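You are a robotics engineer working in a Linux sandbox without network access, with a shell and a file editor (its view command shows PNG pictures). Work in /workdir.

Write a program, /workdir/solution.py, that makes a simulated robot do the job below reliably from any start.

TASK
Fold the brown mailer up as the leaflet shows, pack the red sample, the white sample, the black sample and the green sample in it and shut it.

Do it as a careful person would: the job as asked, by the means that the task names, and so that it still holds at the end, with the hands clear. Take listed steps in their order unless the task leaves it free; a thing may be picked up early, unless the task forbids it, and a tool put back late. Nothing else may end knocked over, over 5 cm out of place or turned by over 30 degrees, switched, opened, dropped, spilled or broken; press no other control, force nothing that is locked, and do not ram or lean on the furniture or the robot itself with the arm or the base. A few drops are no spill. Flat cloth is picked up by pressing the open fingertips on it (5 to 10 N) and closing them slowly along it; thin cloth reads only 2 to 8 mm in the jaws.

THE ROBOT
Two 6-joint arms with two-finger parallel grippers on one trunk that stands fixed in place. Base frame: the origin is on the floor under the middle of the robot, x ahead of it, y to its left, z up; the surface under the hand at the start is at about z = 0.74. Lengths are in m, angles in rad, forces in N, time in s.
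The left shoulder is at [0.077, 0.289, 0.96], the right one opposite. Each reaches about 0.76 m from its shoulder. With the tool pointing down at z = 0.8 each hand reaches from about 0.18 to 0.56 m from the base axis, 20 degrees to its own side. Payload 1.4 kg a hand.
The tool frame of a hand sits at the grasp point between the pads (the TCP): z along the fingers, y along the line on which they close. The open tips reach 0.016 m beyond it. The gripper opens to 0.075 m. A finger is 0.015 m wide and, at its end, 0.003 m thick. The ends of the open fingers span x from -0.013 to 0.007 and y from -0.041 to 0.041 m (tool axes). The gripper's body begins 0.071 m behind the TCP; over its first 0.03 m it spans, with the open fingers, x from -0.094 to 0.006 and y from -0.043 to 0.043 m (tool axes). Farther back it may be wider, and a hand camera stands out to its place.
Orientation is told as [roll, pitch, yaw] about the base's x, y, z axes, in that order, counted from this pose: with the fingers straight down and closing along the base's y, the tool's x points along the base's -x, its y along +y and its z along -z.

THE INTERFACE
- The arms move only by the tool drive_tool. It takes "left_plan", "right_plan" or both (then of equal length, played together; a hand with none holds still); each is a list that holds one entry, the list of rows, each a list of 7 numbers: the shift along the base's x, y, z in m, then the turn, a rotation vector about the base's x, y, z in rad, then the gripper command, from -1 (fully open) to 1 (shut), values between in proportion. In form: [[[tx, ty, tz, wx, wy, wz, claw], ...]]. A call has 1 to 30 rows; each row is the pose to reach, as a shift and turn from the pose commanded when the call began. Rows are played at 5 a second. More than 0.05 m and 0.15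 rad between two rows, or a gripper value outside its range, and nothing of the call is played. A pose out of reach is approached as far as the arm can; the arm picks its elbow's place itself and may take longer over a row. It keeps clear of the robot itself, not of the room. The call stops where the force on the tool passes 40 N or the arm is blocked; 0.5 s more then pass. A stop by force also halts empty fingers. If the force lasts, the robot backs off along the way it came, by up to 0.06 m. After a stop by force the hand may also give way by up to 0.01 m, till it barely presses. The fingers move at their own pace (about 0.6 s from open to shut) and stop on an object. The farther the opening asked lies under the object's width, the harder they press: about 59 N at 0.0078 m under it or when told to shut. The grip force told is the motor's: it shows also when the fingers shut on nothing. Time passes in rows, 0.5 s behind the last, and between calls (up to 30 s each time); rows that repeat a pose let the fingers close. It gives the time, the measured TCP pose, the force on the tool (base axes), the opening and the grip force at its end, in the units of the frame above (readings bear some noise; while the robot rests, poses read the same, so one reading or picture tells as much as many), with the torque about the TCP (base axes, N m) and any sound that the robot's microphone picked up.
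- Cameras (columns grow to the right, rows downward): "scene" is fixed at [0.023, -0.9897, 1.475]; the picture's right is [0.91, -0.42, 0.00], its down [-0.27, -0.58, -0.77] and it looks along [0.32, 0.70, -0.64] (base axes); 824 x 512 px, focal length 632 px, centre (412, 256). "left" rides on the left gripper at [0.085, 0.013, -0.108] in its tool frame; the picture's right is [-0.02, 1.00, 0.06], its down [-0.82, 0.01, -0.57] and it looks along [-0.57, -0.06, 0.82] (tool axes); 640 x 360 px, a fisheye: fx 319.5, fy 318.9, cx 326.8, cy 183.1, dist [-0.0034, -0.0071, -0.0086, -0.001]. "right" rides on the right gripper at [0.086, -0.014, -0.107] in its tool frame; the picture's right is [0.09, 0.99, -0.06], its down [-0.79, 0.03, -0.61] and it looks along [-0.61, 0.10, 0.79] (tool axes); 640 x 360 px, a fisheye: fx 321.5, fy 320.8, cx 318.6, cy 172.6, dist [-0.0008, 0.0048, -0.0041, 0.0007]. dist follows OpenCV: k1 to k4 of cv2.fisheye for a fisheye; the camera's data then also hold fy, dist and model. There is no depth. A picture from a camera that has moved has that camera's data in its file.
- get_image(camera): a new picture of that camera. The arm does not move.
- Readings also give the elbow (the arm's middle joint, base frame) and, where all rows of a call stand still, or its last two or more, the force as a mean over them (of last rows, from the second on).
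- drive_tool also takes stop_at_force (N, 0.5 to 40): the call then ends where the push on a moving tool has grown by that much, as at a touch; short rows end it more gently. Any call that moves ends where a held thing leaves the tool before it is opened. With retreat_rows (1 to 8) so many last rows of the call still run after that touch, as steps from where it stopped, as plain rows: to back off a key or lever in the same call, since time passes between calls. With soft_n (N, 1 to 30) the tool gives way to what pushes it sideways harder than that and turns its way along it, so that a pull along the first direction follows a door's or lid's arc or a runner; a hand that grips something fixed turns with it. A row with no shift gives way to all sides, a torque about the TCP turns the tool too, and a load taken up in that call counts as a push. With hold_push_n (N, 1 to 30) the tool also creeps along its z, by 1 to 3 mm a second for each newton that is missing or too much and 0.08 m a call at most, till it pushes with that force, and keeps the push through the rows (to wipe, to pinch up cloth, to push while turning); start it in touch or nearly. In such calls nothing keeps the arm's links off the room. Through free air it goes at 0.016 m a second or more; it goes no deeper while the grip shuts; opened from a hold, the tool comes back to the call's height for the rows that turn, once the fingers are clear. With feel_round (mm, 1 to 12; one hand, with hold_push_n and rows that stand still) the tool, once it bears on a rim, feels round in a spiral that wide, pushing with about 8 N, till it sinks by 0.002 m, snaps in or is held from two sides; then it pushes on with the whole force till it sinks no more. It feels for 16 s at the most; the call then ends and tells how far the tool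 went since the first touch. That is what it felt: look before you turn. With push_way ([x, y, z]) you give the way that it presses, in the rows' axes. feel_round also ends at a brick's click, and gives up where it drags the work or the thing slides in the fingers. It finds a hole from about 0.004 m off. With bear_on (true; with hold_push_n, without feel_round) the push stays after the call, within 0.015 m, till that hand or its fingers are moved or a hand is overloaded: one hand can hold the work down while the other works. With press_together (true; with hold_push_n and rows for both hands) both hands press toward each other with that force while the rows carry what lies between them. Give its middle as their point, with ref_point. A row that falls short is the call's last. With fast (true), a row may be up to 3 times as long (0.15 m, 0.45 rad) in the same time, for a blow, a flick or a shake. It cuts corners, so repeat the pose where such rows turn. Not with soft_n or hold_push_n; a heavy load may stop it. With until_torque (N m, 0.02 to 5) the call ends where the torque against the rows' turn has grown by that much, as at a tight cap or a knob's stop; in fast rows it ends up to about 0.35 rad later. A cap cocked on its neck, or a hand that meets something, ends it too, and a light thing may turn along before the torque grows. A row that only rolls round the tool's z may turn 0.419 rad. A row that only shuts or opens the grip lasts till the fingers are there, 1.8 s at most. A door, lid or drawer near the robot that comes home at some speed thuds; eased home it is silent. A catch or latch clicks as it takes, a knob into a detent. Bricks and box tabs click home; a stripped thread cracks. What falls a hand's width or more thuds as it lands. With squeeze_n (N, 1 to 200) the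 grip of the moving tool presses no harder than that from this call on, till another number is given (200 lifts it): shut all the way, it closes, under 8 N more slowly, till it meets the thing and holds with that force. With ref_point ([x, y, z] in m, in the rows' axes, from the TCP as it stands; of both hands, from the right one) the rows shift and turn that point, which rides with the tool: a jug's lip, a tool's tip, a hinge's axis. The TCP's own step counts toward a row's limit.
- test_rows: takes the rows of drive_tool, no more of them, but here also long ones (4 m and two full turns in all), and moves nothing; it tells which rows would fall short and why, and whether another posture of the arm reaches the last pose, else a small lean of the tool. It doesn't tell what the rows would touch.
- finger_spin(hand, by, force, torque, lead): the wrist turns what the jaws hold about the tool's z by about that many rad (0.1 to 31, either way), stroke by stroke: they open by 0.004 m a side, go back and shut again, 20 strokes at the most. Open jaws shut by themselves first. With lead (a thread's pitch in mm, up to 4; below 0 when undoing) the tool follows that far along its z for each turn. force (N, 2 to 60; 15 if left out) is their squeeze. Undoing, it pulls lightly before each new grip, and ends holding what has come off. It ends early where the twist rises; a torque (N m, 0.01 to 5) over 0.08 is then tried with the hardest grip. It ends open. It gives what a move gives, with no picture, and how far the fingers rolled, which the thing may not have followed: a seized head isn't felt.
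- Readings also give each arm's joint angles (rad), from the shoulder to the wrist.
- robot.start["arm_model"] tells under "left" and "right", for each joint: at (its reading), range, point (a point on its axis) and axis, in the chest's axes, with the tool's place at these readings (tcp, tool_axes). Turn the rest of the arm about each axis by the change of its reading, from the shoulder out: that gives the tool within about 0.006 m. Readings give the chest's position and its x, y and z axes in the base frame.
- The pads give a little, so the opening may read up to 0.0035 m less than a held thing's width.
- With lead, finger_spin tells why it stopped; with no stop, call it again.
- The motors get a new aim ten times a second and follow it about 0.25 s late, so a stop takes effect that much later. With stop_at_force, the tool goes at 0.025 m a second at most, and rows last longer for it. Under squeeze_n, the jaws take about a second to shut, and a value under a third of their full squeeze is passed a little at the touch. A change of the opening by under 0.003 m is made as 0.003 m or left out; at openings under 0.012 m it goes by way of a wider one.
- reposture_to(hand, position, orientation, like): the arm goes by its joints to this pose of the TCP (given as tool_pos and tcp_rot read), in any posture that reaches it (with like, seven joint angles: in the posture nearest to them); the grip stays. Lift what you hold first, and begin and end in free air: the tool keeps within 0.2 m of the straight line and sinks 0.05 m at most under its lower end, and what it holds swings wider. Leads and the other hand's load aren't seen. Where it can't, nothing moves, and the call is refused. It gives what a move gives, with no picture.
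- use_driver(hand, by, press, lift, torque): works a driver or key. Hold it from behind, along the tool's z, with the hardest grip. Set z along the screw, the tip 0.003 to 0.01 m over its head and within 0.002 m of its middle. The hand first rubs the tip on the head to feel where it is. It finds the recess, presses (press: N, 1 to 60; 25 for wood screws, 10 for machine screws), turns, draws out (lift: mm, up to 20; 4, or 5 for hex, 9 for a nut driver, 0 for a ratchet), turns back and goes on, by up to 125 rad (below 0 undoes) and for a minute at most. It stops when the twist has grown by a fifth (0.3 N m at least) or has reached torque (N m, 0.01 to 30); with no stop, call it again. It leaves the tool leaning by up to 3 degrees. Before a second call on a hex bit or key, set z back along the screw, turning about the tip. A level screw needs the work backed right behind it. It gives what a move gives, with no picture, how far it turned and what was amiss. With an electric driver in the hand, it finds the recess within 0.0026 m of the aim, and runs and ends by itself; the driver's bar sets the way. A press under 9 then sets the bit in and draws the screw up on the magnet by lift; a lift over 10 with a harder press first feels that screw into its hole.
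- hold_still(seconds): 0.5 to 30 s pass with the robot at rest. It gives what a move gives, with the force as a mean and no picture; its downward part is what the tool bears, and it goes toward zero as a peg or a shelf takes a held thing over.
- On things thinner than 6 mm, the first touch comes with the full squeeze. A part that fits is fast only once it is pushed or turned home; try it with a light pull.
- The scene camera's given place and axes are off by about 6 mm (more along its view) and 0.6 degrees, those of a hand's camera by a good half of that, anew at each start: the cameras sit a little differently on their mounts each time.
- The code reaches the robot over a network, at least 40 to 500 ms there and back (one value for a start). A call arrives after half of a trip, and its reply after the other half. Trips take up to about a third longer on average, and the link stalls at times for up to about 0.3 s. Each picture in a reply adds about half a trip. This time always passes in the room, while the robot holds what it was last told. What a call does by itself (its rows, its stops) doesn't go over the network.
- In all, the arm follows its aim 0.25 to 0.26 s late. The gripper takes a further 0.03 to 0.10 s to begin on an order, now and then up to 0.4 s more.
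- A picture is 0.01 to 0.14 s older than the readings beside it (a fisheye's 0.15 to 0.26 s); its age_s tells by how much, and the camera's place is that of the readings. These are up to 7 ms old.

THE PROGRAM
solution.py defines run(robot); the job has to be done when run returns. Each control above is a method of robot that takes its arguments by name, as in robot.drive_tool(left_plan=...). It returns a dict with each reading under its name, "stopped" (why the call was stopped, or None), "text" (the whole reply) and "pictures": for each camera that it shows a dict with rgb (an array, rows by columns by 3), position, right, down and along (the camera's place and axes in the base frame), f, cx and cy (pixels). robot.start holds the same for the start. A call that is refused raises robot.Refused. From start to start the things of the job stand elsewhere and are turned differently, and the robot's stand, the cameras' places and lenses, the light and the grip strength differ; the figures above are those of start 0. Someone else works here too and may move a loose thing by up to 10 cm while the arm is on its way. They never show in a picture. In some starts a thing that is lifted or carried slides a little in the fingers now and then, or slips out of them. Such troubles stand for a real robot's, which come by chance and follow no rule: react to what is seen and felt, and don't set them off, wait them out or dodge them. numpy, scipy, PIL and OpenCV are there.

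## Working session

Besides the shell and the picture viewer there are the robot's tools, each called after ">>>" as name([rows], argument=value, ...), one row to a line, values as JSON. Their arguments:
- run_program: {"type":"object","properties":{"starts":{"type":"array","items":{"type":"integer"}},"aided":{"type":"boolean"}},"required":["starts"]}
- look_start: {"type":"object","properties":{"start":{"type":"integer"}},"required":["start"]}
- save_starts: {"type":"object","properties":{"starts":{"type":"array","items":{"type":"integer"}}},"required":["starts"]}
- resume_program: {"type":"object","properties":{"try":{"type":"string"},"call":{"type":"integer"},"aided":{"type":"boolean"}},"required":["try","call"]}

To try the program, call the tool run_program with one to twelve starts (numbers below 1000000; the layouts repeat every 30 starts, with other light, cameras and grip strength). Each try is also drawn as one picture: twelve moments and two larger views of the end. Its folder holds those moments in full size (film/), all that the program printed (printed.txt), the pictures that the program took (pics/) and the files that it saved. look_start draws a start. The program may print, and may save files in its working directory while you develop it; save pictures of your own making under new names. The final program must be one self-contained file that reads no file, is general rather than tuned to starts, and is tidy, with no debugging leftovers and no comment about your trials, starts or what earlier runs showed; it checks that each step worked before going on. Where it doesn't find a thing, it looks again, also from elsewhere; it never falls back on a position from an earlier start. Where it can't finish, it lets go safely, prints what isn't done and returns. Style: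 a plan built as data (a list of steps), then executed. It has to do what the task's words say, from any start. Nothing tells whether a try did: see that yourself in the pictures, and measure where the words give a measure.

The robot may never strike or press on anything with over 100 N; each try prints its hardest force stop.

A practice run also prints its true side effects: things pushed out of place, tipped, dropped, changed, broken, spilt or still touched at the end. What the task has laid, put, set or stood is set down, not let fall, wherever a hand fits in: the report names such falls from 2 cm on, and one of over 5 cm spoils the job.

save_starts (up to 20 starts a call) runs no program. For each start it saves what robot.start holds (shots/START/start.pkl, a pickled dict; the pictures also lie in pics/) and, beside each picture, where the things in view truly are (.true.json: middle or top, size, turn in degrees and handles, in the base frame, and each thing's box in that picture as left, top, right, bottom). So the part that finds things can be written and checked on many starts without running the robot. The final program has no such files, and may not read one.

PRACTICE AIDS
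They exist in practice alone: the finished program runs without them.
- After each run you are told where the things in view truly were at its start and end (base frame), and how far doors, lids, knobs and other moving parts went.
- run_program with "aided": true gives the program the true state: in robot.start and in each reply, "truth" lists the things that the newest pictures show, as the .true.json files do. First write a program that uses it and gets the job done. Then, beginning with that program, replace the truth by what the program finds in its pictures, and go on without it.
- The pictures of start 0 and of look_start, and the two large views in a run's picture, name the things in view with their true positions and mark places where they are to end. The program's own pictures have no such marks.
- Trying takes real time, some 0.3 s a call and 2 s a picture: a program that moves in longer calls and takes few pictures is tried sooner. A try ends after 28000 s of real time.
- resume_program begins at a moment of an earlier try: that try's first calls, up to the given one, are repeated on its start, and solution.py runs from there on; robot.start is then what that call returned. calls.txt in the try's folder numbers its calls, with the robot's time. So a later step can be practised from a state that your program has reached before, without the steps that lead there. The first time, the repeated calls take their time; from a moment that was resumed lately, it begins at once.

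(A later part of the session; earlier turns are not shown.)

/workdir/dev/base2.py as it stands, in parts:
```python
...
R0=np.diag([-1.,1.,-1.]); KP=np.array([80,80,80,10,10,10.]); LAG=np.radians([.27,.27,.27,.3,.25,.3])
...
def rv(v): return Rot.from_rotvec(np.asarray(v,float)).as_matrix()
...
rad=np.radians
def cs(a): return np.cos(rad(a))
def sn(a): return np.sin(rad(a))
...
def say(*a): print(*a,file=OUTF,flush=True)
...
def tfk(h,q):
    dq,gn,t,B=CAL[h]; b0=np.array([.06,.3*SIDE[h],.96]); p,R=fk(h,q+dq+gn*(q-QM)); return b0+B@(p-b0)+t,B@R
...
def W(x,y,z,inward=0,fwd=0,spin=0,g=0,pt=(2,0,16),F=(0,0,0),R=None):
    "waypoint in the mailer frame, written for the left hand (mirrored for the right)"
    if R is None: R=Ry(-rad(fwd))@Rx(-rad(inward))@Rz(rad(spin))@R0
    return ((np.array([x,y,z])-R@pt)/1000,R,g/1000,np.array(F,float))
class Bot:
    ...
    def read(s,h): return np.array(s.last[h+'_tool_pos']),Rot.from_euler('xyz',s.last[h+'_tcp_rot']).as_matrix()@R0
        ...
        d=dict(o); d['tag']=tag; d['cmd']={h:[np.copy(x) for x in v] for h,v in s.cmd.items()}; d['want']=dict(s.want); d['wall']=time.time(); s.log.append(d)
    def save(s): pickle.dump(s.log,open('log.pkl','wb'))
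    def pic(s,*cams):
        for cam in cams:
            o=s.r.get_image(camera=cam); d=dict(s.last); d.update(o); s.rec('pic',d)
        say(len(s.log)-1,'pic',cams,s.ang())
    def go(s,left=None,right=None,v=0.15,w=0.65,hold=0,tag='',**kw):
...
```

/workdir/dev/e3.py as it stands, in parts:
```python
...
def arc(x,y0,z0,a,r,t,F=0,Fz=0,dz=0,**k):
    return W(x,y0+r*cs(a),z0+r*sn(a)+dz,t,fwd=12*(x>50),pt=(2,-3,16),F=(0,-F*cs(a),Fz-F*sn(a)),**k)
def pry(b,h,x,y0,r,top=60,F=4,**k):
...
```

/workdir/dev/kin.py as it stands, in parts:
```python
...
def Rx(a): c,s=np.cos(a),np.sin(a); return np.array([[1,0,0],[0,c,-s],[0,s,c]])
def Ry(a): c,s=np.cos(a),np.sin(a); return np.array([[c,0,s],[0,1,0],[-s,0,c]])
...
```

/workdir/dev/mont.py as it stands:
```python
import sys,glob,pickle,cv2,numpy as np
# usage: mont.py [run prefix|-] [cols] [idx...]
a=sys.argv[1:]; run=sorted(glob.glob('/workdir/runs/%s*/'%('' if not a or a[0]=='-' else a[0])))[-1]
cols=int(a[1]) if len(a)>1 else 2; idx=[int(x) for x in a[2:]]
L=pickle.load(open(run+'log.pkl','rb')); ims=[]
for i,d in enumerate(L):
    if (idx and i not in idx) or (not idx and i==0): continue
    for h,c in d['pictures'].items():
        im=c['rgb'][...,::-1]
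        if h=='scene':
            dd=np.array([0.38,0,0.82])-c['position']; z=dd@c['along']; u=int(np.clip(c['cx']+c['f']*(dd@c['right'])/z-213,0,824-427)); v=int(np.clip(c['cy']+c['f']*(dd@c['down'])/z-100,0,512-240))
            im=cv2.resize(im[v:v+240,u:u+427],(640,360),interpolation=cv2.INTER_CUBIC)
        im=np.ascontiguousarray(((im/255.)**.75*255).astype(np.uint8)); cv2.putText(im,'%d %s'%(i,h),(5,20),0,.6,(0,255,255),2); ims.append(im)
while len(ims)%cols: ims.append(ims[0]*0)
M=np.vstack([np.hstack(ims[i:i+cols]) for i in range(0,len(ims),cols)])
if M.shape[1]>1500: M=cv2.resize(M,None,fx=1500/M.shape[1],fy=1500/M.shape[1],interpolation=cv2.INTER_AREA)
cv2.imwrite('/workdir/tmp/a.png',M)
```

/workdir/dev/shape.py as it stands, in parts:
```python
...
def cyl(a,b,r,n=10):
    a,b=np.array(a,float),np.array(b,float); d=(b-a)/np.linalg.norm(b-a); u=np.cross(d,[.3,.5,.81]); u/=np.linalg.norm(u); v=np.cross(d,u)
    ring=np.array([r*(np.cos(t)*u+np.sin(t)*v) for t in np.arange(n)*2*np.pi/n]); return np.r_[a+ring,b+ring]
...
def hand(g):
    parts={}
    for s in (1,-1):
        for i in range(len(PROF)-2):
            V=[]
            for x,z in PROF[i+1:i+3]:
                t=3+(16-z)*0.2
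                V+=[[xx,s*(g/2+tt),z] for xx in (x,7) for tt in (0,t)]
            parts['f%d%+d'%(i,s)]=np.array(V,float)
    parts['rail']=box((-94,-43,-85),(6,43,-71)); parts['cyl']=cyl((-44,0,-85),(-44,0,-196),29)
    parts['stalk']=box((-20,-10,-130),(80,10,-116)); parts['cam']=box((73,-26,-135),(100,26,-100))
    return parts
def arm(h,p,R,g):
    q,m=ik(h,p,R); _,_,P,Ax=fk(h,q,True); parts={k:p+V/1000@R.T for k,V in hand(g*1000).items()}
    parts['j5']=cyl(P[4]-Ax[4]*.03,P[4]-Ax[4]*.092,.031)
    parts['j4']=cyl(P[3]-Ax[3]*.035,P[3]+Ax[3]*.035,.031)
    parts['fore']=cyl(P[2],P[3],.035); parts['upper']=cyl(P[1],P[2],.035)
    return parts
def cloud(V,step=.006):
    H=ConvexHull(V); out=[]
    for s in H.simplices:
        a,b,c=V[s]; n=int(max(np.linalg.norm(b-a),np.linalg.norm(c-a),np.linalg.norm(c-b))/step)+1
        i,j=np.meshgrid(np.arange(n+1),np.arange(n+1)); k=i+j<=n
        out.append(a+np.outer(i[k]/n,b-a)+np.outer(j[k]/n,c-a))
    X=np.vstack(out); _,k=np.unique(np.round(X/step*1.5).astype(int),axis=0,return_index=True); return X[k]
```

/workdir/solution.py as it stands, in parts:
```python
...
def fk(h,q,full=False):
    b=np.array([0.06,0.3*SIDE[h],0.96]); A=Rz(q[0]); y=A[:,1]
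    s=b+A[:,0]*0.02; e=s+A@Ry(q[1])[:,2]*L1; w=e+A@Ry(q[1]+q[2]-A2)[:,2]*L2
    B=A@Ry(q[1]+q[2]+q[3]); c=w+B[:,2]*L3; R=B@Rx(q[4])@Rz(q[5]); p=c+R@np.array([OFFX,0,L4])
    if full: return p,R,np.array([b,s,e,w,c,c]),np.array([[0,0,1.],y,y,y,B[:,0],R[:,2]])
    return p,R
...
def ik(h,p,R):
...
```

>>> run_program(starts=[8], aided=true)

```text
start 8: the program ran to its end; ended at 70 s after 33 calls; force stops 0; side effects: none; picture: runs/015_start8/film.png
truly, at the start (base frame, m): brown mailer middle [0.391, -0.007, 0.748], turned -92.0 degrees; red sample middle [0.28, 0.346, 0.756], turned 0.0 degrees; brown mailer inside top [0.395, -0.007, 0.75], turned -92.0 degrees; white sample middle [0.41, -0.377, 0.756], turned -148.0 degrees; black sample middle [0.283, -0.264, 0.756], turned 177.0 degrees; green sample middle [0.507, 0.285, 0.756], turned -67.0 degrees; brown mailer left front ear middle [0.302, 0.125, 0.748], turned to -0.0 degrees (shut 90.0, open 0.0); brown mailer right front ear middle [0.293, -0.132, 0.748], turned to -0.0 degrees (shut 90.0, open 0.0); brown mailer right outer wall middle [0.387, -0.142, 0.748], turned to 0.0 degrees (shut 90.0, open 0.0); brown mailer right wall top middle [0.386, -0.176, 0.748], turned to 0.0 degrees (shut 90.0, open 0.0); brown mailer left outer wall middle [0.396, 0.128, 0.748], turned to 0.0 degrees (shut 90.0, open 0.0); brown mailer left wall top middle [0.397, 0.163, 0.748], turned to 0.0 degrees (shut 90.0, open 0.0); brown mailer right inner wall middle [0.385, -0.211, 0.748], turned to 0.0 degrees (shut 90.0, open 0.0); brown mailer left inner wall middle [0.398, 0.197, 0.748], turned to 0.0 degrees (shut 90.0, open 0.0); brown mailer front wall middle [0.296, -0.003, 0.748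], turned to 0.0 degrees (shut 90.0, open 0.0); brown mailer right back ear middle [0.481, -0.138, 0.748], turned to 0.0 degrees (shut 90.0, open 0.0)
truly, at the end (base frame, m): brown mailer middle [0.392, -0.006, 0.748], turned -92.0 degrees; red sample middle [0.28, 0.346, 0.756], turned 0.0 degrees; brown mailer inside top [0.396, -0.006, 0.75], turned -92.0 degrees; white sample middle [0.41, -0.377, 0.756], turned -148.0 degrees; black sample middle [0.283, -0.264, 0.756], turned 177.0 degrees; green sample middle [0.507, 0.285, 0.756], turned -67.0 degrees; brown mailer right inner wall middle [0.385, -0.21, 0.752], turned to 1.6 degrees (shut 90.0, open 0.0); brown mailer left back ear middle [0.489, 0.09, 0.777], turned to 92.1 degrees (shut 90.0, open 0.0); brown mailer right wall top middle [0.386, -0.176, 0.749], turned to 4.8 degrees (shut 90.0, open 0.0); brown mailer back wall middle [0.487, -0.009, 0.748], turned to -0.0 degrees (shut 90.0, open 0.0); brown mailer front wall middle [0.297, -0.003, 0.748], turned to 0.0 degrees (shut 90.0, open 0.0); brown mailer left outer wall middle [0.396, 0.129, 0.748], turned to 0.0 degrees (shut 90.0, open 0.0); brown mailer right outer wall middle [0.387, -0.141, 0.748], turned to 0.0 degrees (shut 90.0, open 0.0); brown mailer left front ear middle [0.302, 0.124, 0.758], turned to 19.5 degrees (shut 90.0, open 0.0); brown mailer right back ear middle [0.483, -0.108, 0.777], turned to 92.1 degrees (shut 90.0, open 0.0); brown mailer left wall top middle [0.397, 0.164, 0.748], turned to -0.0 degrees (shut 90.0, open 0.0)
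truly, parts that move: brown mailer left front ear turns from 90 (shut) to 0 (open) degrees: -0 at the start, -0 to 46.1 on the way, 19.5 at the end; brown mailer right front ear turns from 90 (shut) to 0 (open) degrees: -0 at the start, -0 to 46.2 on the way, 19.8 at the end; brown mailer right outer wall turns from 90 (shut) to 0 (open) degrees: 0 at the start, 0 to 6 on the way, 0 at the end; brown mailer right wall top turns from 90 (shut) to 0 (open) degrees: 0 at the start, 0 to 14.4 on the way, 4.8 at the end; brown mailer left outer wall turns from 90 (shut) to 0 (open) degrees: 0 at the start, 0 to 0.1 on the way, 0 at the end; brown mailer left wall top turns from 90 (shut) to 0 (open) degrees: 0 at the start, 0 to 0 on the way, -0 at the end; brown mailer right inner wall turns from 90 (shut) to 0 (open) degrees: 0 at the start, 0 to 13.9 on the way, 1.6 at the end; brown mailer left inner wall turns from 90 (shut) to 0 (open) degrees: 0 at the start, 0 to 0 on the way, -0 at the end
```

```bash
cd /workdir && cat > dev/o <<'E'
#!/bin/bash
cd /workdir; d=$(ls -dt runs/*/ | head -1); echo $d $(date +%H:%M); cat ${d}out.txt; tail -1 ${d}calls.txt | cut -c1-60; python dev/mont.py $(basename $d) ${1:-3} ${@:2}
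E
chmod +x dev/o; dev/o
```

```text
runs/015_start8/ 05:42
2 t4 pin r(-3 4 -6|0) @[0.391, -0.007, 0.748] -92.0 0
3 t8 pry l(1 -0 -3|0) LFE46
4 t10 sweep l(-0 -1 0|0) LFE20
5 t13 back l(0 0 -1|0) 
6 t17 pry l(-3 2 -5|0) LBE43 @[0.392, -0.007, 0.748] -92.0 0
7 t19 sweep l(-0 -10 4|0) LBE172
8 t22 back l(1 3 -3|0) LBE92
10 pic ('left',) 
13 t30 pin l(-4 4 -5|0) 
14 t34 pry r(1 0 -3|0) RFE46
15 t36 sweep r(-1 -1 -0|0) RFE20
16 t39 back r(-1 2 -1|0) 
17 t43 pry r(-3 1 -6|0) RBE41 @[0.392, -0.006, 0.748] -92.0 0
18 t45 sweep r(-1 -9 5|0) RBE172
19 t48 back r(0 1 -2|0) RBE92
21 pic ('right',) 
22 t53 pry r(-1 8 -6|0) RI14 RO6 RT14
23 t55 sweep r(0 0 1|0) RI2 RO0 RT5
24 t58 flat r(-2 4 -7|0) 
25 t60 back r(-0 1 -0|0) 
26 pic ('right',) 
27 t64 pry r(5 -23 -7|0) 
28 t65 sweep r(-1 -1 2|0) 
29 t66 back r(0 3 -1|0) 
31 pic ('right',) 
33 pic ('scene',) 
33 70.3 s get_image
```

View /workdir/tmp/a.png

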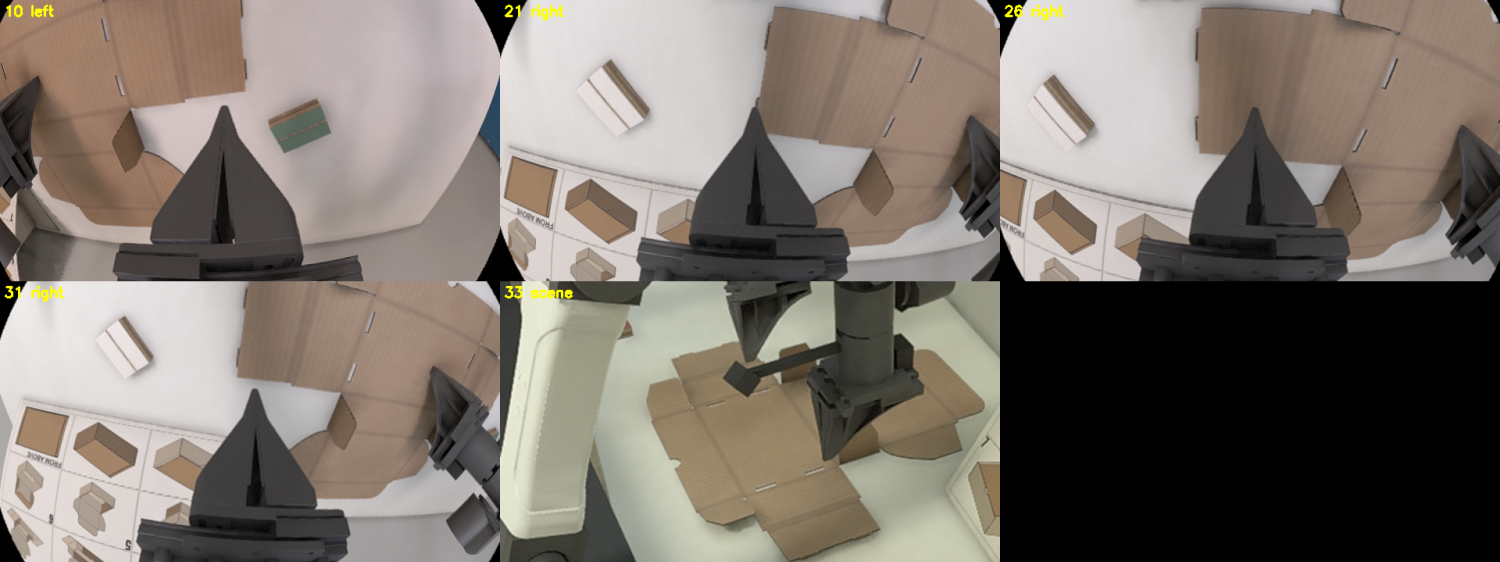

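```bash
cd /workdir && cat > dev/prim.py <<'E'
OTHER={'left':'right','right':'left'}
def arc(x,y0,z0,a,r,t=0,F=0,Fz=0,dz=0,pt=(2,-3,16),**k):
    return W(x,y0+r*cs(a),z0+r*sn(a)+dz,t,fwd=10*(x>50),pt=pt,F=(0,-F*cs(a),Fz-F*sn(a)),**k)
def pin(b,h,x=0,y=20):
    b.go(**{h:[W(x,y,80,25),W(x,y,8,25),W(x,y,2,25),W(x,y,2,25,F=(0,0,-24))]},tag='pin')
def pry(b,h,x,y0,r,top=50,F=6,g=0):
    A=lambda *a,**k: arc(x,y0,-1.5,*a,**k)
    b.go(**{h:[A(0,r+7,5,dz=30),A(0,r+7,5,dz=6),A(0,r+6,5,Fz=-2),A(0,r+6,5,Fz=-2),A(0,r,5,F,-2.5),A(0,r,5,F,-2.5),A(0,r,5,F,-1),A(2,r,5,F)]+[A(a,r,5-.25*a,F) for a in np.linspace(7,top,5)]
       +[A(top,r+12,0),A(top/2,r+16,20,g=g),A(8,r+14,45,g=g,pt=(2,g/2+3,16))]},tag='pry')
def ear(b,h,x):
    pry(b,h,x,100,60)
    A=lambda a,r=44,**k: arc(x,100,0,a,r,np.interp(a,[30,110],[45,0]),**k)
    b.go(**{h:[A(3,66),A(3,50),A(15,47)]+[A(a) for a in (35,60,85,110,135,158,174)]+[A(174,Fz=-6)]*3+[A(a) for a in (160,135,110)]+[W(x,100,46,fwd=10*(x>50)),W(x,168,45,fwd=10*(x>50))]},tag='ear')
def chain(a,d,r,x=0,t=None,**k):
    y=103.2+63*cs(a)+6.9*cs((a+d)/2)+r*cs(d); z=63*sn(a)+6.9*sn((a+d)/2)+r*sn(d)
    return W(x,y,z,90-d if t is None else t,**k)
def curl(b,h,x=-35):
    pry(b,h,x,169,67,65,g=24); lo=dict(g=24,pt=(2,12,16))
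    b.go(**{h:[W(x,240,1,48,**lo),W(x,226,1,48,**lo),chain(0,15,50,x,48,**lo),chain(0,40,48,x,**lo),chain(0,40,36,x,**lo),chain(0,40,36,x,g=0)]},hold=3,tag='grip')
    b.go(**{h:[chain(0,d,36,x) for d in (55,70,85,100,115,130,145)]},hold=15,tag='curl'); b.pic('scene')
    b.go(**{h:[chain(a,145,36,x) for a in (20,40,60,80,100)]},hold=5,tag='raise')
    b.go(**{h:[chain(75,135,36,x),chain(50,122,36,x),chain(50,122,36,x,g=30)]},hold=2,tag='open')
    b.go(**{h:[chain(50,122,80,x,g=30)]},tag='off')
E
cat > dev/e6.py <<'E'
def main(b):
    for h in ('left','right'):
        b.go(**{h:W(-90,168,90),OTHER[h]:W(0,90,110,10)})
        pin(b,OTHER[h]); ear(b,h,-90); ear(b,h,90)
        b.go(**{OTHER[h]:[W(0,20,2,25),W(0,20,80,25)],h:W(0,240,100)})
    pin(b,'left',-35,75); curl(b,'right')
    b.go(right=W(0,200,190),left=[W(-35,75,2,25),W(-35,75,100,25)]); b.pic('right','scene')
E
dev/mk dev/prim.py dev/e6.py
```

```text
LIMIT right [ 353.5 -134.8  787.6] [40.5 67.1 61.9 89.  33.5 58.1] -0.03 -0.02
LIMIT right [ 353.6 -131.5  784.4] [41.6 73.5 53.3 96.9 35.5 62.1] -0.16 -0.16
19 t79 curl r(-0 -1 -0|0) 
LIMIT right [ 353.8 -126.5  806.2] [ 42.   71.9  51.3 100.7  35.2  62.5] -0.23 -0.23
LIMIT right [356.4 -51.8 845.7] [ 48.   86.3  13.4 126.9  30.9  67.4] -0.68 -0.67
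   ARMS 0.002 3 j5 j5
21 t82 raise r(-22 22 -2|0) 
LIMIT right [355.8 -69.3 849. ] [ 46.   84.   13.4 123.3  29.9  63.2] -0.62 -0.60
LIMIT right [ 354.6 -104.6  849.8] [41.  56.2 61.  90.5 26.1 53.3] -0.05 -0.04
   ARMS 0.006 0 j5 j5
22 t84 open r(1 1 0|30) 
LIMIT right [354.8 -99.1 884.6] [40.  49.7 61.8 90.5 22.2 50.1] -0.05 -0.05
23 t85 off r(-2 -2 -1|30) 
26 pic ('right', 'scene') 
```

```bash
cd /workdir && python - <<'E'
s=open('dev/prim.py').read()
s=s.replace("def chain(a,d,r,x=0,t=None,**k):","def chain(a,d,r,x=0,t=None,lean=25,**k):").replace("return W(x,y,z,90-d if t is None else t,**k)","return W(x,y,z,R=Rx(-rad(90-d if t is None else t))@Ry(-rad(lean))@R0,**k)")
s=s.replace("chain(0,15,50,x,48,**lo),chain(0,40,48,x,**lo)","chain(0,15,50,x,48,5,**lo),chain(0,40,48,x,lean=15,**lo)")
s=s.replace("[chain(a,145,36,x) for a in (20,40,60,80,100)]","[chain(a,d,36,x) for a,d in ((0,130),(0,115),(20,110),(40,110),(60,112),(80,118),(100,125))]").replace("chain(75,135,36,x)","chain(75,122,36,x)").replace("x=-35):","x=-15):")
open('dev/prim.py','w').write(s)
E
sed -i 's/-35,75/-15,75/g' dev/e6.py; dev/mk dev/prim.py dev/e6.py
```

```text
   ARMS 0.012 15 j4 j5
21 t83 raise r(-1 -1 -0|0) 
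26 pic ('right', 'scene') 
```

```bash
cd /workdir && sed -i 's/-15,75/-15,85/g' dev/e6.py; dev/mk dev/prim.py dev/e6.py
```

```text
26 pic ('right', 'scene') 
```

>>> run_program(starts=[8], aided=true)

```text
start 8: the program ran to its end; ended at 88 s after 26 calls; force stops 0; side effects: none; picture: runs/016_start8/film.png
truly, at the start (base frame, m): brown mailer middle [0.391, -0.007, 0.748], turned -92.0 degrees; red sample middle [0.28, 0.346, 0.756], turned 0.0 degrees; brown mailer inside top [0.395, -0.007, 0.75], turned -92.0 degrees; white sample middle [0.41, -0.377, 0.756], turned -148.0 degrees; black sample middle [0.283, -0.264, 0.756], turned 177.0 degrees; green sample middle [0.507, 0.285, 0.756], turned -67.0 degrees; brown mailer left front ear middle [0.302, 0.125, 0.748], turned to -0.0 degrees (shut 90.0, open 0.0); brown mailer right front ear middle [0.293, -0.132, 0.748], turned to -0.0 degrees (shut 90.0, open 0.0); brown mailer right outer wall middle [0.387, -0.142, 0.748], turned to 0.0 degrees (shut 90.0, open 0.0); brown mailer right wall top middle [0.386, -0.176, 0.748], turned to 0.0 degrees (shut 90.0, open 0.0); brown mailer left outer wall middle [0.396, 0.128, 0.748], turned to 0.0 degrees (shut 90.0, open 0.0); brown mailer left wall top middle [0.397, 0.163, 0.748], turned to 0.0 degrees (shut 90.0, open 0.0); brown mailer right inner wall middle [0.385, -0.211, 0.748], turned to 0.0 degrees (shut 90.0, open 0.0); brown mailer left inner wall middle [0.398, 0.197, 0.748], turned to 0.0 degrees (shut 90.0, open 0.0); brown mailer front wall middle [0.296, -0.003, 0.748], turned to 0.0 degrees (shut 90.0, open 0.0); brown mailer right back ear middle [0.481, -0.138, 0.748], turned to 0.0 degrees (shut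 90.0, open 0.0)
truly, at the end (base frame, m): brown mailer middle [0.392, -0.006, 0.748], turned -92.0 degrees; red sample middle [0.28, 0.346, 0.756], turned 0.0 degrees; brown mailer inside top [0.396, -0.006, 0.75], turned -92.0 degrees; white sample middle [0.41, -0.377, 0.756], turned -148.0 degrees; black sample middle [0.283, -0.264, 0.756], turned 177.0 degrees; green sample middle [0.507, 0.285, 0.756], turned -67.0 degrees; brown mailer left front ear middle [0.301, 0.098, 0.777], turned to 88.3 degrees (shut 90.0, open 0.0); brown mailer left outer wall middle [0.396, 0.129, 0.748], turned to 0.0 degrees (shut 90.0, open 0.0); brown mailer left back ear middle [0.489, 0.092, 0.777], turned to 88.3 degrees (shut 90.0, open 0.0); brown mailer left wall top middle [0.398, 0.164, 0.748], turned to -0.0 degrees (shut 90.0, open 0.0); brown mailer left inner wall middle [0.399, 0.198, 0.748], turned to -0.0 degrees (shut 90.0, open 0.0); brown mailer front wall middle [0.297, -0.002, 0.748], turned to 0.0 degrees (shut 90.0, open 0.0); brown mailer back wall middle [0.487, -0.009, 0.748], turned to 0.0 degrees (shut 90.0, open 0.0); brown mailer right inner wall middle [0.385, -0.21, 0.751], turned to 1.3 degrees (shut 90.0, open 0.0); brown mailer right wall top middle [0.386, -0.175, 0.749], turned to 3.6 degrees (shut 90.0, open 0.0); brown mailer right outer wall middle [0.387, -0.141, 0.748], turned to -0.0 degrees (shut 90.0, open 0.0)
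truly, parts that move: brown mailer left front ear turns from 90 (shut) to 0 (open) degrees: -0 at the start, -0 to 88.4 on the way, 88.3 at the end; brown mailer right front ear turns from 90 (shut) to 0 (open) degrees: -0 at the start, -0 to 88.5 on the way, 88.4 at the end; brown mailer right outer wall turns from 90 (shut) to 0 (open) degrees: 0 at the start, 0 to 0.1 on the way, -0 at the end; brown mailer right wall top turns from 90 (shut) to 0 (open) degrees: 0 at the start, 0 to 3.6 on the way, 3.6 at the end; brown mailer left outer wall turns from 90 (shut) to 0 (open) degrees: 0 at the start, 0 to 0 on the way, 0 at the end; brown mailer left wall top turns from 90 (shut) to 0 (open) degrees: 0 at the start, 0 to 0 on the way, -0 at the end; brown mailer right inner wall turns from 90 (shut) to 0 (open) degrees: 0 at the start, -0.7 to 1.3 on the way, 1.3 at the end; brown mailer left inner wall turns from 90 (shut) to 0 (open) degrees: 0 at the start, 0 to 0 on the way, -0 at the end
```

```bash
cd /workdir && dev/o
```

```text
runs/016_start8/ 05:47
2 t4 pin r(-3 4 -6|0) @[0.391, -0.007, 0.748] -92.0 0
3 t10 pry l(1 1 -0|0) LFE16
4 t15 ear l(-0 2 -1|0) LFE88
5 t21 pry l(4 2 1|0) LBE13 @[0.392, -0.007, 0.748] -92.0 0
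6 t27 ear l(0 1 -1|0) LBE88
9 t34 pin l(-2 2 -3|0) @[0.391, -0.007, 0.748] -92.0 0
10 t39 pry r(-2 1 -0|0) RFE15
11 t44 ear r(0 1 -1|0) RFE88
12 t51 pry r(0 1 0|0) RBE14 @[0.392, -0.005, 0.748] -92.0 0
13 t56 ear r(-1 1 -4|0) RBE88
15 t61 pin l(-1 4 -3|0) @[0.392, -0.006, 0.748] -92.0 0
16 t66 pry r(-0 1 -1|24) RI-1 RT2
17 t69 grip r(2 1 0|0) RI1 RT4
   NOTE ['the right forearm leant on something, up to 5 N']
   NOTE ['the right forearm leant on something, up to 4 N']
19 t78 curl r(1 1 8|0) 
20 pic ('scene',) 
   NOTE ['the right forearm leant on something, up to 4 N']
21 t82 raise r(0 -0 1|0) 
22 t84 open r(-0 2 -2|30) 
23 t85 off r(-0 -0 -1|30) 
26 pic ('right', 'scene') 
26 87.6 s get_image
```

View /workdir/tmp/a.png

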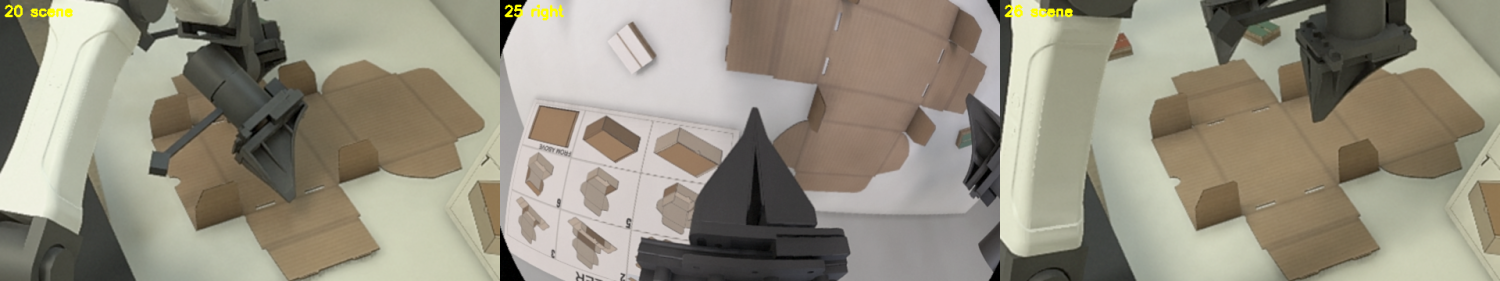

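```bash
cd /workdir && cat > dev/e5.py <<'E'
def main(b):
  for h,F in (('right',6),('left',3.5)):
    b.go(**{h:W(-15,240,90),OTHER[h]:W(0,90,110,10)}); pin(b,OTHER[h],-15,85 if h=='right' else 0); r=67
    A=lambda *a,**k: arc(-15,169,-1.5,*a,**k)
    b.go(**{h:[A(0,r+7,5,dz=30),A(0,r+7,5,dz=6),A(0,r+6,5,Fz=-2),A(0,r+6,5,Fz=-2),A(0,r,5,F,-2.5),A(0,r-3,5,F,-2.5)]},tag='touch'); b.pic(h)
    b.go(**{h:[A(0,r,5,F,-1),A(2,r,5,F),A(7,r,0,F)]},tag='7'); b.pic(h)
    b.go(**{h:[A(20,r,-8,F)]},tag='20'); b.pic(h)
    b.go(**{h:[A(35,r,-16,F)]},tag='35'); b.pic(h)
    b.go(**{h:[A(50,r,-24,F)]},tag='50'); b.pic(h)
    b.go(**{h:[A(50,r+20,0),W(0,240,100)],OTHER[h]:W(0,90,110,10)},tag='off')
E
cat > dev/zoom.py <<'E'
import sys,glob,pickle,cv2,numpy as np,os
run=max(glob.glob('/workdir/runs/*/'),key=os.path.getmtime); L=pickle.load(open(run+'log.pkl','rb')); ims=[]; n=int(sys.argv[1]); w=int(sys.argv[2]) if len(sys.argv)>2 else 35
for i,d in enumerate(L[1:],1):
    for h,c in d['pictures'].items():
        if h=='scene': continue
        u,v={'left':(287,138),'right':(326,140)}[h]
        im=cv2.resize(((c['rgb'][v-w:v+w,u-w:u+w,::-1]/255.)**.7*255).astype(np.uint8),(280,280),interpolation=cv2.INTER_CUBIC); cv2.putText(im,str(i),(5,20),0,.6,(0,255,255),2); ims.append(im)
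while len(ims)%n: ims.append(ims[0]*0)
cv2.imwrite('/workdir/tmp/a.png',np.vstack([np.hstack(ims[i:i+n]) for i in range(0,len(ims),n)]))
E
dev/mk dev/prim.py dev/e5.py
```

```text
26 t28 off l(1 1 3|0) r(2 2 3|0) 
```

>>> run_program(starts=[8], aided=true)

```text
start 8: the program ran to its end; ended at 28 s after 26 calls; force stops 0; side effects: none; picture: runs/017_start8/film.png
truly, at the start (base frame, m): brown mailer middle [0.391, -0.007, 0.748], turned -92.0 degrees; red sample middle [0.28, 0.346, 0.756], turned 0.0 degrees; brown mailer inside top [0.395, -0.007, 0.75], turned -92.0 degrees; white sample middle [0.41, -0.377, 0.756], turned -148.0 degrees; black sample middle [0.283, -0.264, 0.756], turned 177.0 degrees; green sample middle [0.507, 0.285, 0.756], turned -67.0 degrees; brown mailer left front ear middle [0.302, 0.125, 0.748], turned to -0.0 degrees (shut 90.0, open 0.0); brown mailer right front ear middle [0.293, -0.132, 0.748], turned to -0.0 degrees (shut 90.0, open 0.0); brown mailer right outer wall middle [0.387, -0.142, 0.748], turned to 0.0 degrees (shut 90.0, open 0.0); brown mailer right wall top middle [0.386, -0.176, 0.748], turned to 0.0 degrees (shut 90.0, open 0.0); brown mailer left outer wall middle [0.396, 0.128, 0.748], turned to 0.0 degrees (shut 90.0, open 0.0); brown mailer left wall top middle [0.397, 0.163, 0.748], turned to 0.0 degrees (shut 90.0, open 0.0); brown mailer right inner wall middle [0.385, -0.211, 0.748], turned to 0.0 degrees (shut 90.0, open 0.0); brown mailer left inner wall middle [0.398, 0.197, 0.748], turned to 0.0 degrees (shut 90.0, open 0.0); brown mailer front wall middle [0.296, -0.003, 0.748], turned to 0.0 degrees (shut 90.0, open 0.0); brown mailer right back ear middle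 [0.481, -0.138, 0.748], turned to 0.0 degrees (shut 90.0, open 0.0)
truly, at the end (base frame, m): brown mailer middle [0.386, -0.025, 0.748], turned -91.0 degrees; red sample middle [0.28, 0.346, 0.756], turned 0.0 degrees; brown mailer inside top [0.39, -0.025, 0.75], turned -91.0 degrees; white sample middle [0.41, -0.377, 0.756], turned -148.0 degrees; black sample middle [0.283, -0.264, 0.756], turned 177.0 degrees; green sample middle [0.507, 0.285, 0.756], turned -67.0 degrees; brown mailer left inner wall middle [0.388, 0.179, 0.748], turned to -0.0 degrees (shut 90.0, open 0.0); brown mailer right outer wall middle [0.384, -0.16, 0.748], turned to -0.0 degrees (shut 90.0, open 0.0); brown mailer left wall top middle [0.388, 0.145, 0.748], turned to -0.2 degrees (shut 90.0, open 0.0); brown mailer right wall top middle [0.383, -0.195, 0.748], turned to 2.6 degrees (shut 90.0, open 0.0); brown mailer right back ear middle [0.478, -0.155, 0.748], turned to 0.0 degrees (shut 90.0, open 0.0); brown mailer left outer wall middle [0.387, 0.11, 0.748], turned to 0.1 degrees (shut 90.0, open 0.0); brown mailer right front ear middle [0.29, -0.153, 0.748], turned to 0.0 degrees (shut 90.0, open 0.0); brown mailer back wall middle [0.481, -0.026, 0.748], turned to 0.0 degrees (shut 90.0, open 0.0); brown mailer front wall middle [0.29, -0.024, 0.748], turned to 0.1 degrees (shut 90.0, open 0.0); brown mailer right inner wall middle [0.383, -0.229, 0.749], turned to -1.4 degrees (shut 90.0, open 0.0)
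truly, parts that move: brown mailer left front ear turns from 90 (shut) to 0 (open) degrees: -0 at the start, -0 to -0 on the way, 0 at the end; brown mailer right front ear turns from 90 (shut) to 0 (open) degrees: -0 at the start, -0 to -0 on the way, 0 at the end; brown mailer right outer wall turns from 90 (shut) to 0 (open) degrees: 0 at the start, 0 to 5.6 on the way, -0 at the end; brown mailer right wall top turns from 90 (shut) to 0 (open) degrees: 0 at the start, 0 to 18.4 on the way, 2.6 at the end; brown mailer left outer wall turns from 90 (shut) to 0 (open) degrees: 0 at the start, 0 to 10.1 on the way, 0.1 at the end; brown mailer left wall top turns from 90 (shut) to 0 (open) degrees: 0 at the start, -0.2 to 13.8 on the way, -0.2 at the end; brown mailer right inner wall turns from 90 (shut) to 0 (open) degrees: 0 at the start, -1.6 to 15 on the way, -1.4 at the end; brown mailer left inner wall turns from 90 (shut) to 0 (open) degrees: 0 at the start, 0 to 13.1 on the way, -0 at the end
```

```bash
cd /workdir && dev/o | grep -v "pic.*) $"; python dev/zoom.py 5
```

```text
runs/017_start8/ 05:49
2 t5 pin l(-2 5 -3|0) @[0.391, -0.007, 0.748] -92.0 0
3 t7 touch r(-0 -3 -0|0) 
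5 t8 7 r(0 -5 -2|0) RI2 RO1 RT2
7 t10 20 r(0 -4 -4|0) RI6 RO3 RT6
9 t11 35 r(-0 -1 -4|0) RI10 RO5 RT11
11 t12 50 r(-0 4 -5|0) RI15 RO6 RT18
13 t14 off l(2 0 -1|0) r(-2 1 -0|0) RI-2 RO0 RT2 @[0.391, -0.004, 0.748] -92.0 0
15 t19 pin r(-3 5 -6|0) 
16 t21 touch l(-0 1 -0|0) 
18 t22 7 l(-1 -1 -2|0) LI1 LO2 LT1
20 t23 20 l(-0 1 -4|0) LI4 LO4 LT4
22 t24 35 l(-0 4 -1|0) LI9 LO8 LT9
24 t26 50 l(-0 9 -2|0) LI13 LO10 LT14
26 t28 off l(-1 -1 0|0) r(3 0 -2|0) LI0 LO0 LT0 RI-1 RT3 @[0.386, -0.025, 0.748] -91.0 0
26 27.7 s drive_tool
```

View /workdir/tmp/a.png

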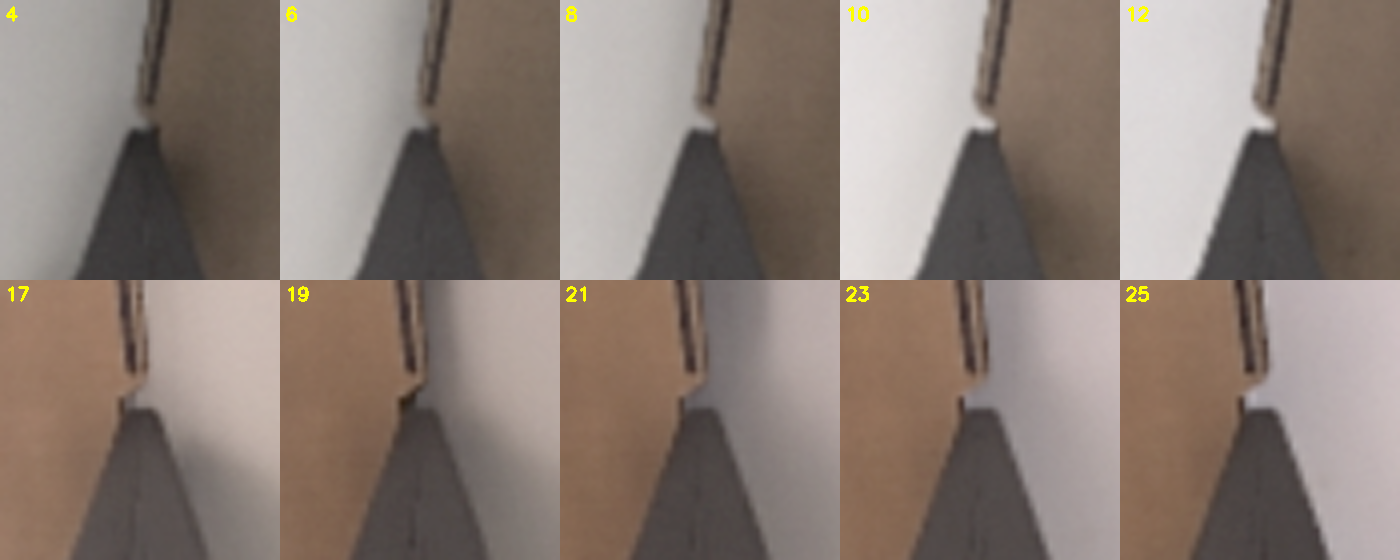

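```bash
cd /workdir
cat > dev/model.py <<'E'
import numpy as np
from scipy.spatial.transform import Rotation as Rot
def both(h): return h+[(x,-y) for x,y in h[::-1]]
PANELS={'base':(None,None,None,both([(-64,103.2),(64,103.2)])),
 'F':('base',(-64,0),(-1,0),both([(-126.4,100),(-64,100)])),
 'B':('base',(64,0),(1,0),both([(64,100),(127.2,100)])),
 'LID':('B',(127.2,0),(1,0),both([(127.2,92),(251.5,92)])),
 'TK':('LID',(251.5,0),(1,0),both([(251.5,87.5),(293,87.5),(303,83),(308,72)]))}
for s,n in ((1,'L'),(-1,'R')):
    for k,par,y,o in (('FE','F',100,[(-124.5,100),(-122,133),(-109,159.5),(-68,159.5),(-66,100)]),('BE','B',100,[(66,100),(68,159.5),(109,159.5),(122,133),(124.5,100)]),
        ('O','base',103.2,[(-64.5,103.2),(-64.5,166.2),(64.5,166.2),(64.5,103.2)]),('T',n+'O',166.2,[(-60.5,166.2),(-60.5,173.1),(60.5,173.1),(60.5,166.2)]),
        ('I',n+'T',173.1,[(-60.5,173.1),(-58,233.3),(58,233.3),(60.5,173.1)]),('W','LID',92,[(129,92),(131,103),(138.5,114),(148,124),(163,135),(182,145.7),(226.5,145.7),(244,92)])):
        PANELS[n+k]=(par,(0,s*y),(0,s),[(a,s*b) for a,b in o][::s])
def frames(A):
    T={'base':(np.eye(3),np.zeros(3))}
    for k,(par,p,n,o) in PANELS.items():
        if par:
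            R=Rot.from_rotvec(np.array([n[1],-n[0],0])*np.radians(A.get(k,0))).as_matrix(); p=np.array([*p,0.])/1000; Rp,tp=T[par]; T[k]=(Rp@R,tp+Rp@(p-R@p))
    return T
def solids(A,c,M):
    return {k:(np.array([[x,y,z] for x,y in PANELS[k][3] for z in (-1.5,1.5)])/1000@R.T+t)@M.T+c for k,(R,t) in frames(A).items()}
E
cat > dev/draw.py <<'E'
import numpy as np,cv2
from scipy.spatial import ConvexHull
def render(parts,az,el,c,W=440,H=380,scale=800):
    a,e=np.radians([az,el]); f=-np.array([np.cos(e)*np.cos(a),np.cos(e)*np.sin(a),np.sin(e)]); r=np.cross(f,[0,0,1.]); r/=np.linalg.norm(r); d=np.cross(f,r); B=np.array([r,d,f])
    im=np.full((H,W,3),245,np.uint8); Z=np.full((H,W),9e9)
    for V,col in parts:
        U=(V-c)@B.T*scale+[W/2,H*.68,0]; h=ConvexHull(U)
        for s,eq in zip(h.simplices,h.equations):
            if eq[2]>-1e-3: continue
            x0,y0=np.clip(U[s,:2].min(0).astype(int),0,[W-1,H-1]); x1,y1=np.clip(U[s,:2].max(0).astype(int)+2,1,[W,H])
            if x1<=x0 or y1<=y0: continue
            m=np.zeros((y1-y0,x1-x0),np.uint8); cv2.fillConvexPoly(m,np.round((U[s,:2]-[x0,y0])*16).astype(np.int32),1,shift=4)
            Y,X=np.mgrid[y0:y1,x0:x1]; z=np.clip(-(eq[0]*X+eq[1]*Y+eq[3])/eq[2],U[s,2].min(),U[s,2].max()); k=(m>0)&(z<Z[y0:y1,x0:x1]); Z[y0:y1,x0:x1][k]=z[k]
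            im[y0:y1,x0:x1][k]=np.array(col)*(.55+.45*max(0,eq[:3]@[.35,-.6,-.72]))
    return im
E
cat > dev/dry.py <<'E'
"dry run of solution.py on an ideal robot: reach and clearance; b.snap(**angles) draws the state"
import sys,os,numpy as np,cv2,pickle
sys.path.insert(0,'/workdir/dev'); sys.path.insert(0,'/workdir'); os.chdir('/workdir/tmp')
import solution as S, shape, model, draw
from scipy.spatial import cKDTree,ConvexHull
from functools import lru_cache
@lru_cache(None)
def hc(g):
    A=shape.hand(g); X=[shape.cloud(V/1000,.006) for V in A.values()]; return np.vstack(X),sum([[k]*len(x) for k,x in zip(A,X)],[])
def pts(h,p,R,g):
    X,n=hc(round(g*200)*5); X=[p+X@R.T]; n=list(n); q=S.ik(h,p,R)[0]; _,_,P,Ax=shape.fk(h,q,True)
    for k,a,b,r in (('j5',P[4]-Ax[4]*.03,P[4]-Ax[4]*.092,.031),('j4',P[3]-Ax[3]*.035,P[3]+Ax[3]*.035,.031),('fore',P[2],P[3],.035)):
        Y=np.vstack([shape.cyl(a,a+(b-a)*t,r,14) for t in np.linspace(.1,1,8)]); X.append(Y); n+=[k]*len(Y)
    return np.vstack(X),n
class Fake:
    def __init__(s):
        s.s={'left':[np.array([.32,.2,.95]),S.R0,.075],'right':[np.array([.32,-.2,.95]),S.R0,.075]}; s.t=0; s.start=s.out(); s.ims=[]; s.A={}
    def out(s):
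        o=dict(text='',stopped=None,time_s=s.t,pictures={})
        for h,(p,R,g) in s.s.items(): o.update({h+'_tool_pos':p,h+'_tcp_rot':S.Rot.from_matrix(R@S.R0).as_euler('xyz'),h+'_opening':g,h+'_grip_force':0})
        return o
    def get_image(s,**k): return {}
    def snap(s,b,A,show):
        s.A.update(A); M=model.solids(s.A,b.c,b.M); parts=[(V,(90,150,200)) for V in M.values()]; hits={}
        for h,col in (('left',(200,130,110)),('right',(120,170,120))):
            w=b.want[h]; parts+=[(V,col) for V in shape.arm(h,*w[:3]).values()]; X,n=pts(h,*w[:3]); n=np.array([x[:2] if x[1].isdigit() else x for x in n])
            for k,V in M.items():
                E=ConvexHull(V).equations; d=(X@E[:,:3].T+E[:,3]).max(1)
                for nn in set(n[d<.008])-{'f0','f1'}: hits[h[0]+'.'+nn+'-'+k]=round(d[n==nn].min()*1000)
        if hits: S.say('   NEAR',len(b.log)-1,*['%s %d'%kv for kv in sorted(hits.items())])
        if show: s.ims.append(np.hstack([draw.render(parts,az,el,b.c) for az,el in ((180,10),(-90,10),(150,50))]))
    def drive_tool(s,**k):
        s0=dict(s.s); P={h:k[h+'_plan'][0] for h in s.s if h+'_plan' in k}; worst=(9,); low=(9,); near=(9,)
        for i in range(len(list(P.values())[0])):
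            for h in P: r=P[h][i]; s.s[h]=[s0[h][0]+r[:3],S.rv(r[3:6])@s0[h][1],(1-r[6])*.0375]
            s.t+=.2; C={h:pts(h,*S.tfk(h,S.ik(h,p,R)[0]),g) for h,(p,R,g) in s.s.items()}
            (A,na),(B,nb)=C.values(); d,j=cKDTree(B).query(A,distance_upper_bound=.03); a=d.argmin()
            if d[a]<worst[0]: worst=(round(d[a],3),i,na[a],nb[j[a]])
            for h,(X,n) in C.items():
                z=np.where([x[:2] in('f0','f1','f2') for x in n],9,X[:,2]); a=z.argmin(); low=min(low,(round(z[a]-min(.7465,X[:,2].min()),3),i,h,n[a]))
                x=np.where(X[:,2]<.93,X[:,0],9); a=x.argmin(); near=min(near,(round(x[a],3),i,h,n[a]))
        s.t+=.7
        if worst[0]<.025: S.say('   ARMS',*worst)
        if low[0]<.012: S.say('   TABLE',*low)
        if near[0]<.17: S.say('   BODY',*near)
        return s.out()
S.KP=S.KP*1e4; f=Fake(); S.run(f); L=open('out.txt').read().split('\n'); last=''
for i,l in enumerate(L):
    bad=lambda l:l.startswith(('   ','LIMIT'))
    if (bad(l) and not (l[:7]==last[:7]==L[i+1][:7]=='LIMIT '+l[6:7])) or (bad(last) and not bad(l) and 'NEAR' not in last) or i==len(L)-2: print(l)
    last=l
if f.ims: cv2.imwrite('a.png',np.vstack(f.ims))
E
python - <<'E'
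s=open('dev/base2.py').read()
s=s.replace("    def save(s)","    def snap(s,show=0,**A):\n        if type(s.r).__name__=='Fake': s.r.snap(s,A,show)\n    def save(s)")
open('dev/base2.py','w').write(s)
s=open('dev/prim.py').read()
s=s.replace("tag='curl'); b.pic('scene')","tag='curl'); b.snap(1,RT=72,RI=73,RFE=88,RBE=88,LFE=88,LBE=88); b.pic('scene')").replace("tag='raise')","tag='raise'); b.snap(1,RO=100,RT=12,RI=13)")
open('dev/prim.py','w').write(s)
E
sed -i "s/box((-94,-43,-85),(6,43,-71))/box((-94,-48,-85),(6,48,-71))/" dev/shape.py; dev/mk dev/prim.py dev/e6.py
```

```text
   ARMS 0.021 12 rail rail
4 t16 ear l(1 2 0|0) 
   ARMS 0.021 15 rail rail
6 t27 ear l(1 1 1|0) 
   ARMS 0.021 15 rail rail
11 t45 ear r(1 2 0|0) 
   ARMS 0.02 12 rail rail
13 t57 ear r(1 1 1|0) 
   ARMS 0.002 29 rail j5
   ARMS 0.002 5 rail j5
19 t79 curl r(-0 -1 -0|0) 
   NEAR 19 l.f3-LBE 6 l.f4-LBE 4 l.f5-LBE 5
   ARMS 0.004 0 rail j5
21 t83 raise r(-1 -1 -0|0) 
   NEAR 21 l.f3-LBE 6 l.f4-LBE 4 l.f5-LBE 5
26 pic ('right', 'scene') 
```

View /workdir/tmp/a.png

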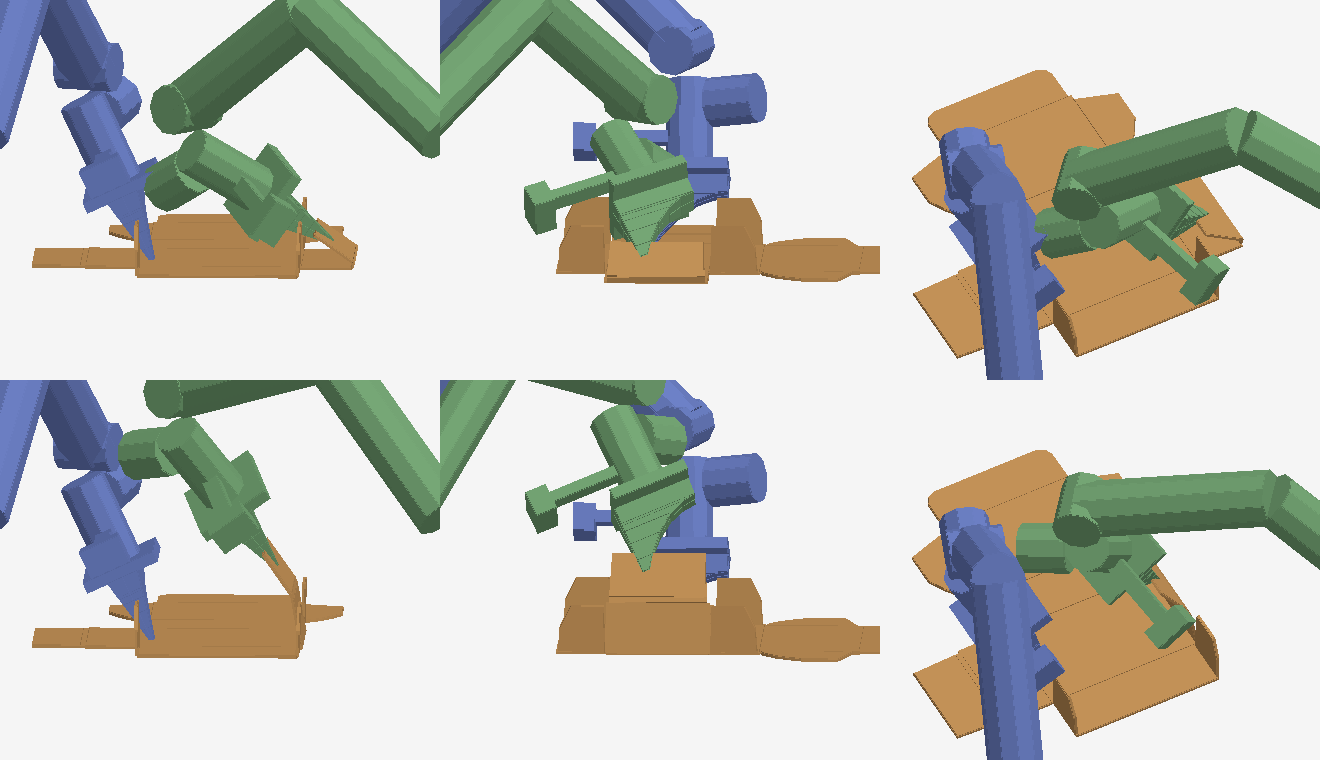

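```bash
cd /workdir && python - <<'E'
s=open('dev/prim.py').read()
s=s.replace("def pin(b,h,x=0,y=20):\n    b.go(**{h:[W(x,y,80,25),W(x,y,8,25),W(x,y,2,25),W(x,y,2,25,F=(0,0,-24))]},tag='pin')",
"def pin(b,h,x=0,y=30,t=25):\n    b.go(**{h:[W(x,y,80,t),W(x,y,8,t),W(x,y,2,t),W(x,y,2,t,F=(0,0,-24))]},tag='pin')\ndef unpin(x=0,y=30,t=25): return [W(x,y,2,t),W(x,y,80,t)]")
s=s.replace("def pry(b,h,x,y0,r,top=50,F=6,g=0):","def pry(b,h,x,y0,r,top=50,F=6,g=0,rise=0):")
s=s.replace("[A(a,r,5-.25*a,F) for a in np.linspace(7,top,5)]","[A(a,r,5-.5*a,F,dz=rise*min(1,a/30)) for a in np.linspace(7,top,5)]")
s=s.replace("+[A(top,r+12,0),","+[A(top,r+12,5-.5*top,dz=rise),").replace("fwd=10*(x>50)","fwd=12*(x>50)").replace("pry(b,h,x,169,67,65,g=24)","pry(b,h,x,168,66,68,g=24,rise=9)")
s=s.replace("(55,70,85,100,115,130,145)","(55,70,85,100,115,130,140)").replace("b.snap(1,","b.snap(0,")
open('dev/prim.py','w').write(s)
E
cat > dev/e6.py <<'E'
def main(b):
    for h in ('left','right'):
        b.go(**{h:W(-90,168,90),OTHER[h]:W(0,90,110,10)})
        pin(b,OTHER[h]); ear(b,h,-90); ear(b,h,82)
        b.go(**{OTHER[h]:unpin(),h:W(0,240,100)})
    P=(-38,88,40); pin(b,'left',*P); curl(b,'right',-10)
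    b.go(right=W(0,200,190),left=unpin(*P)); b.pic('right','scene')
E
dev/mk dev/prim.py dev/e6.py
```

```text
27 pic ('right', 'scene') 
```

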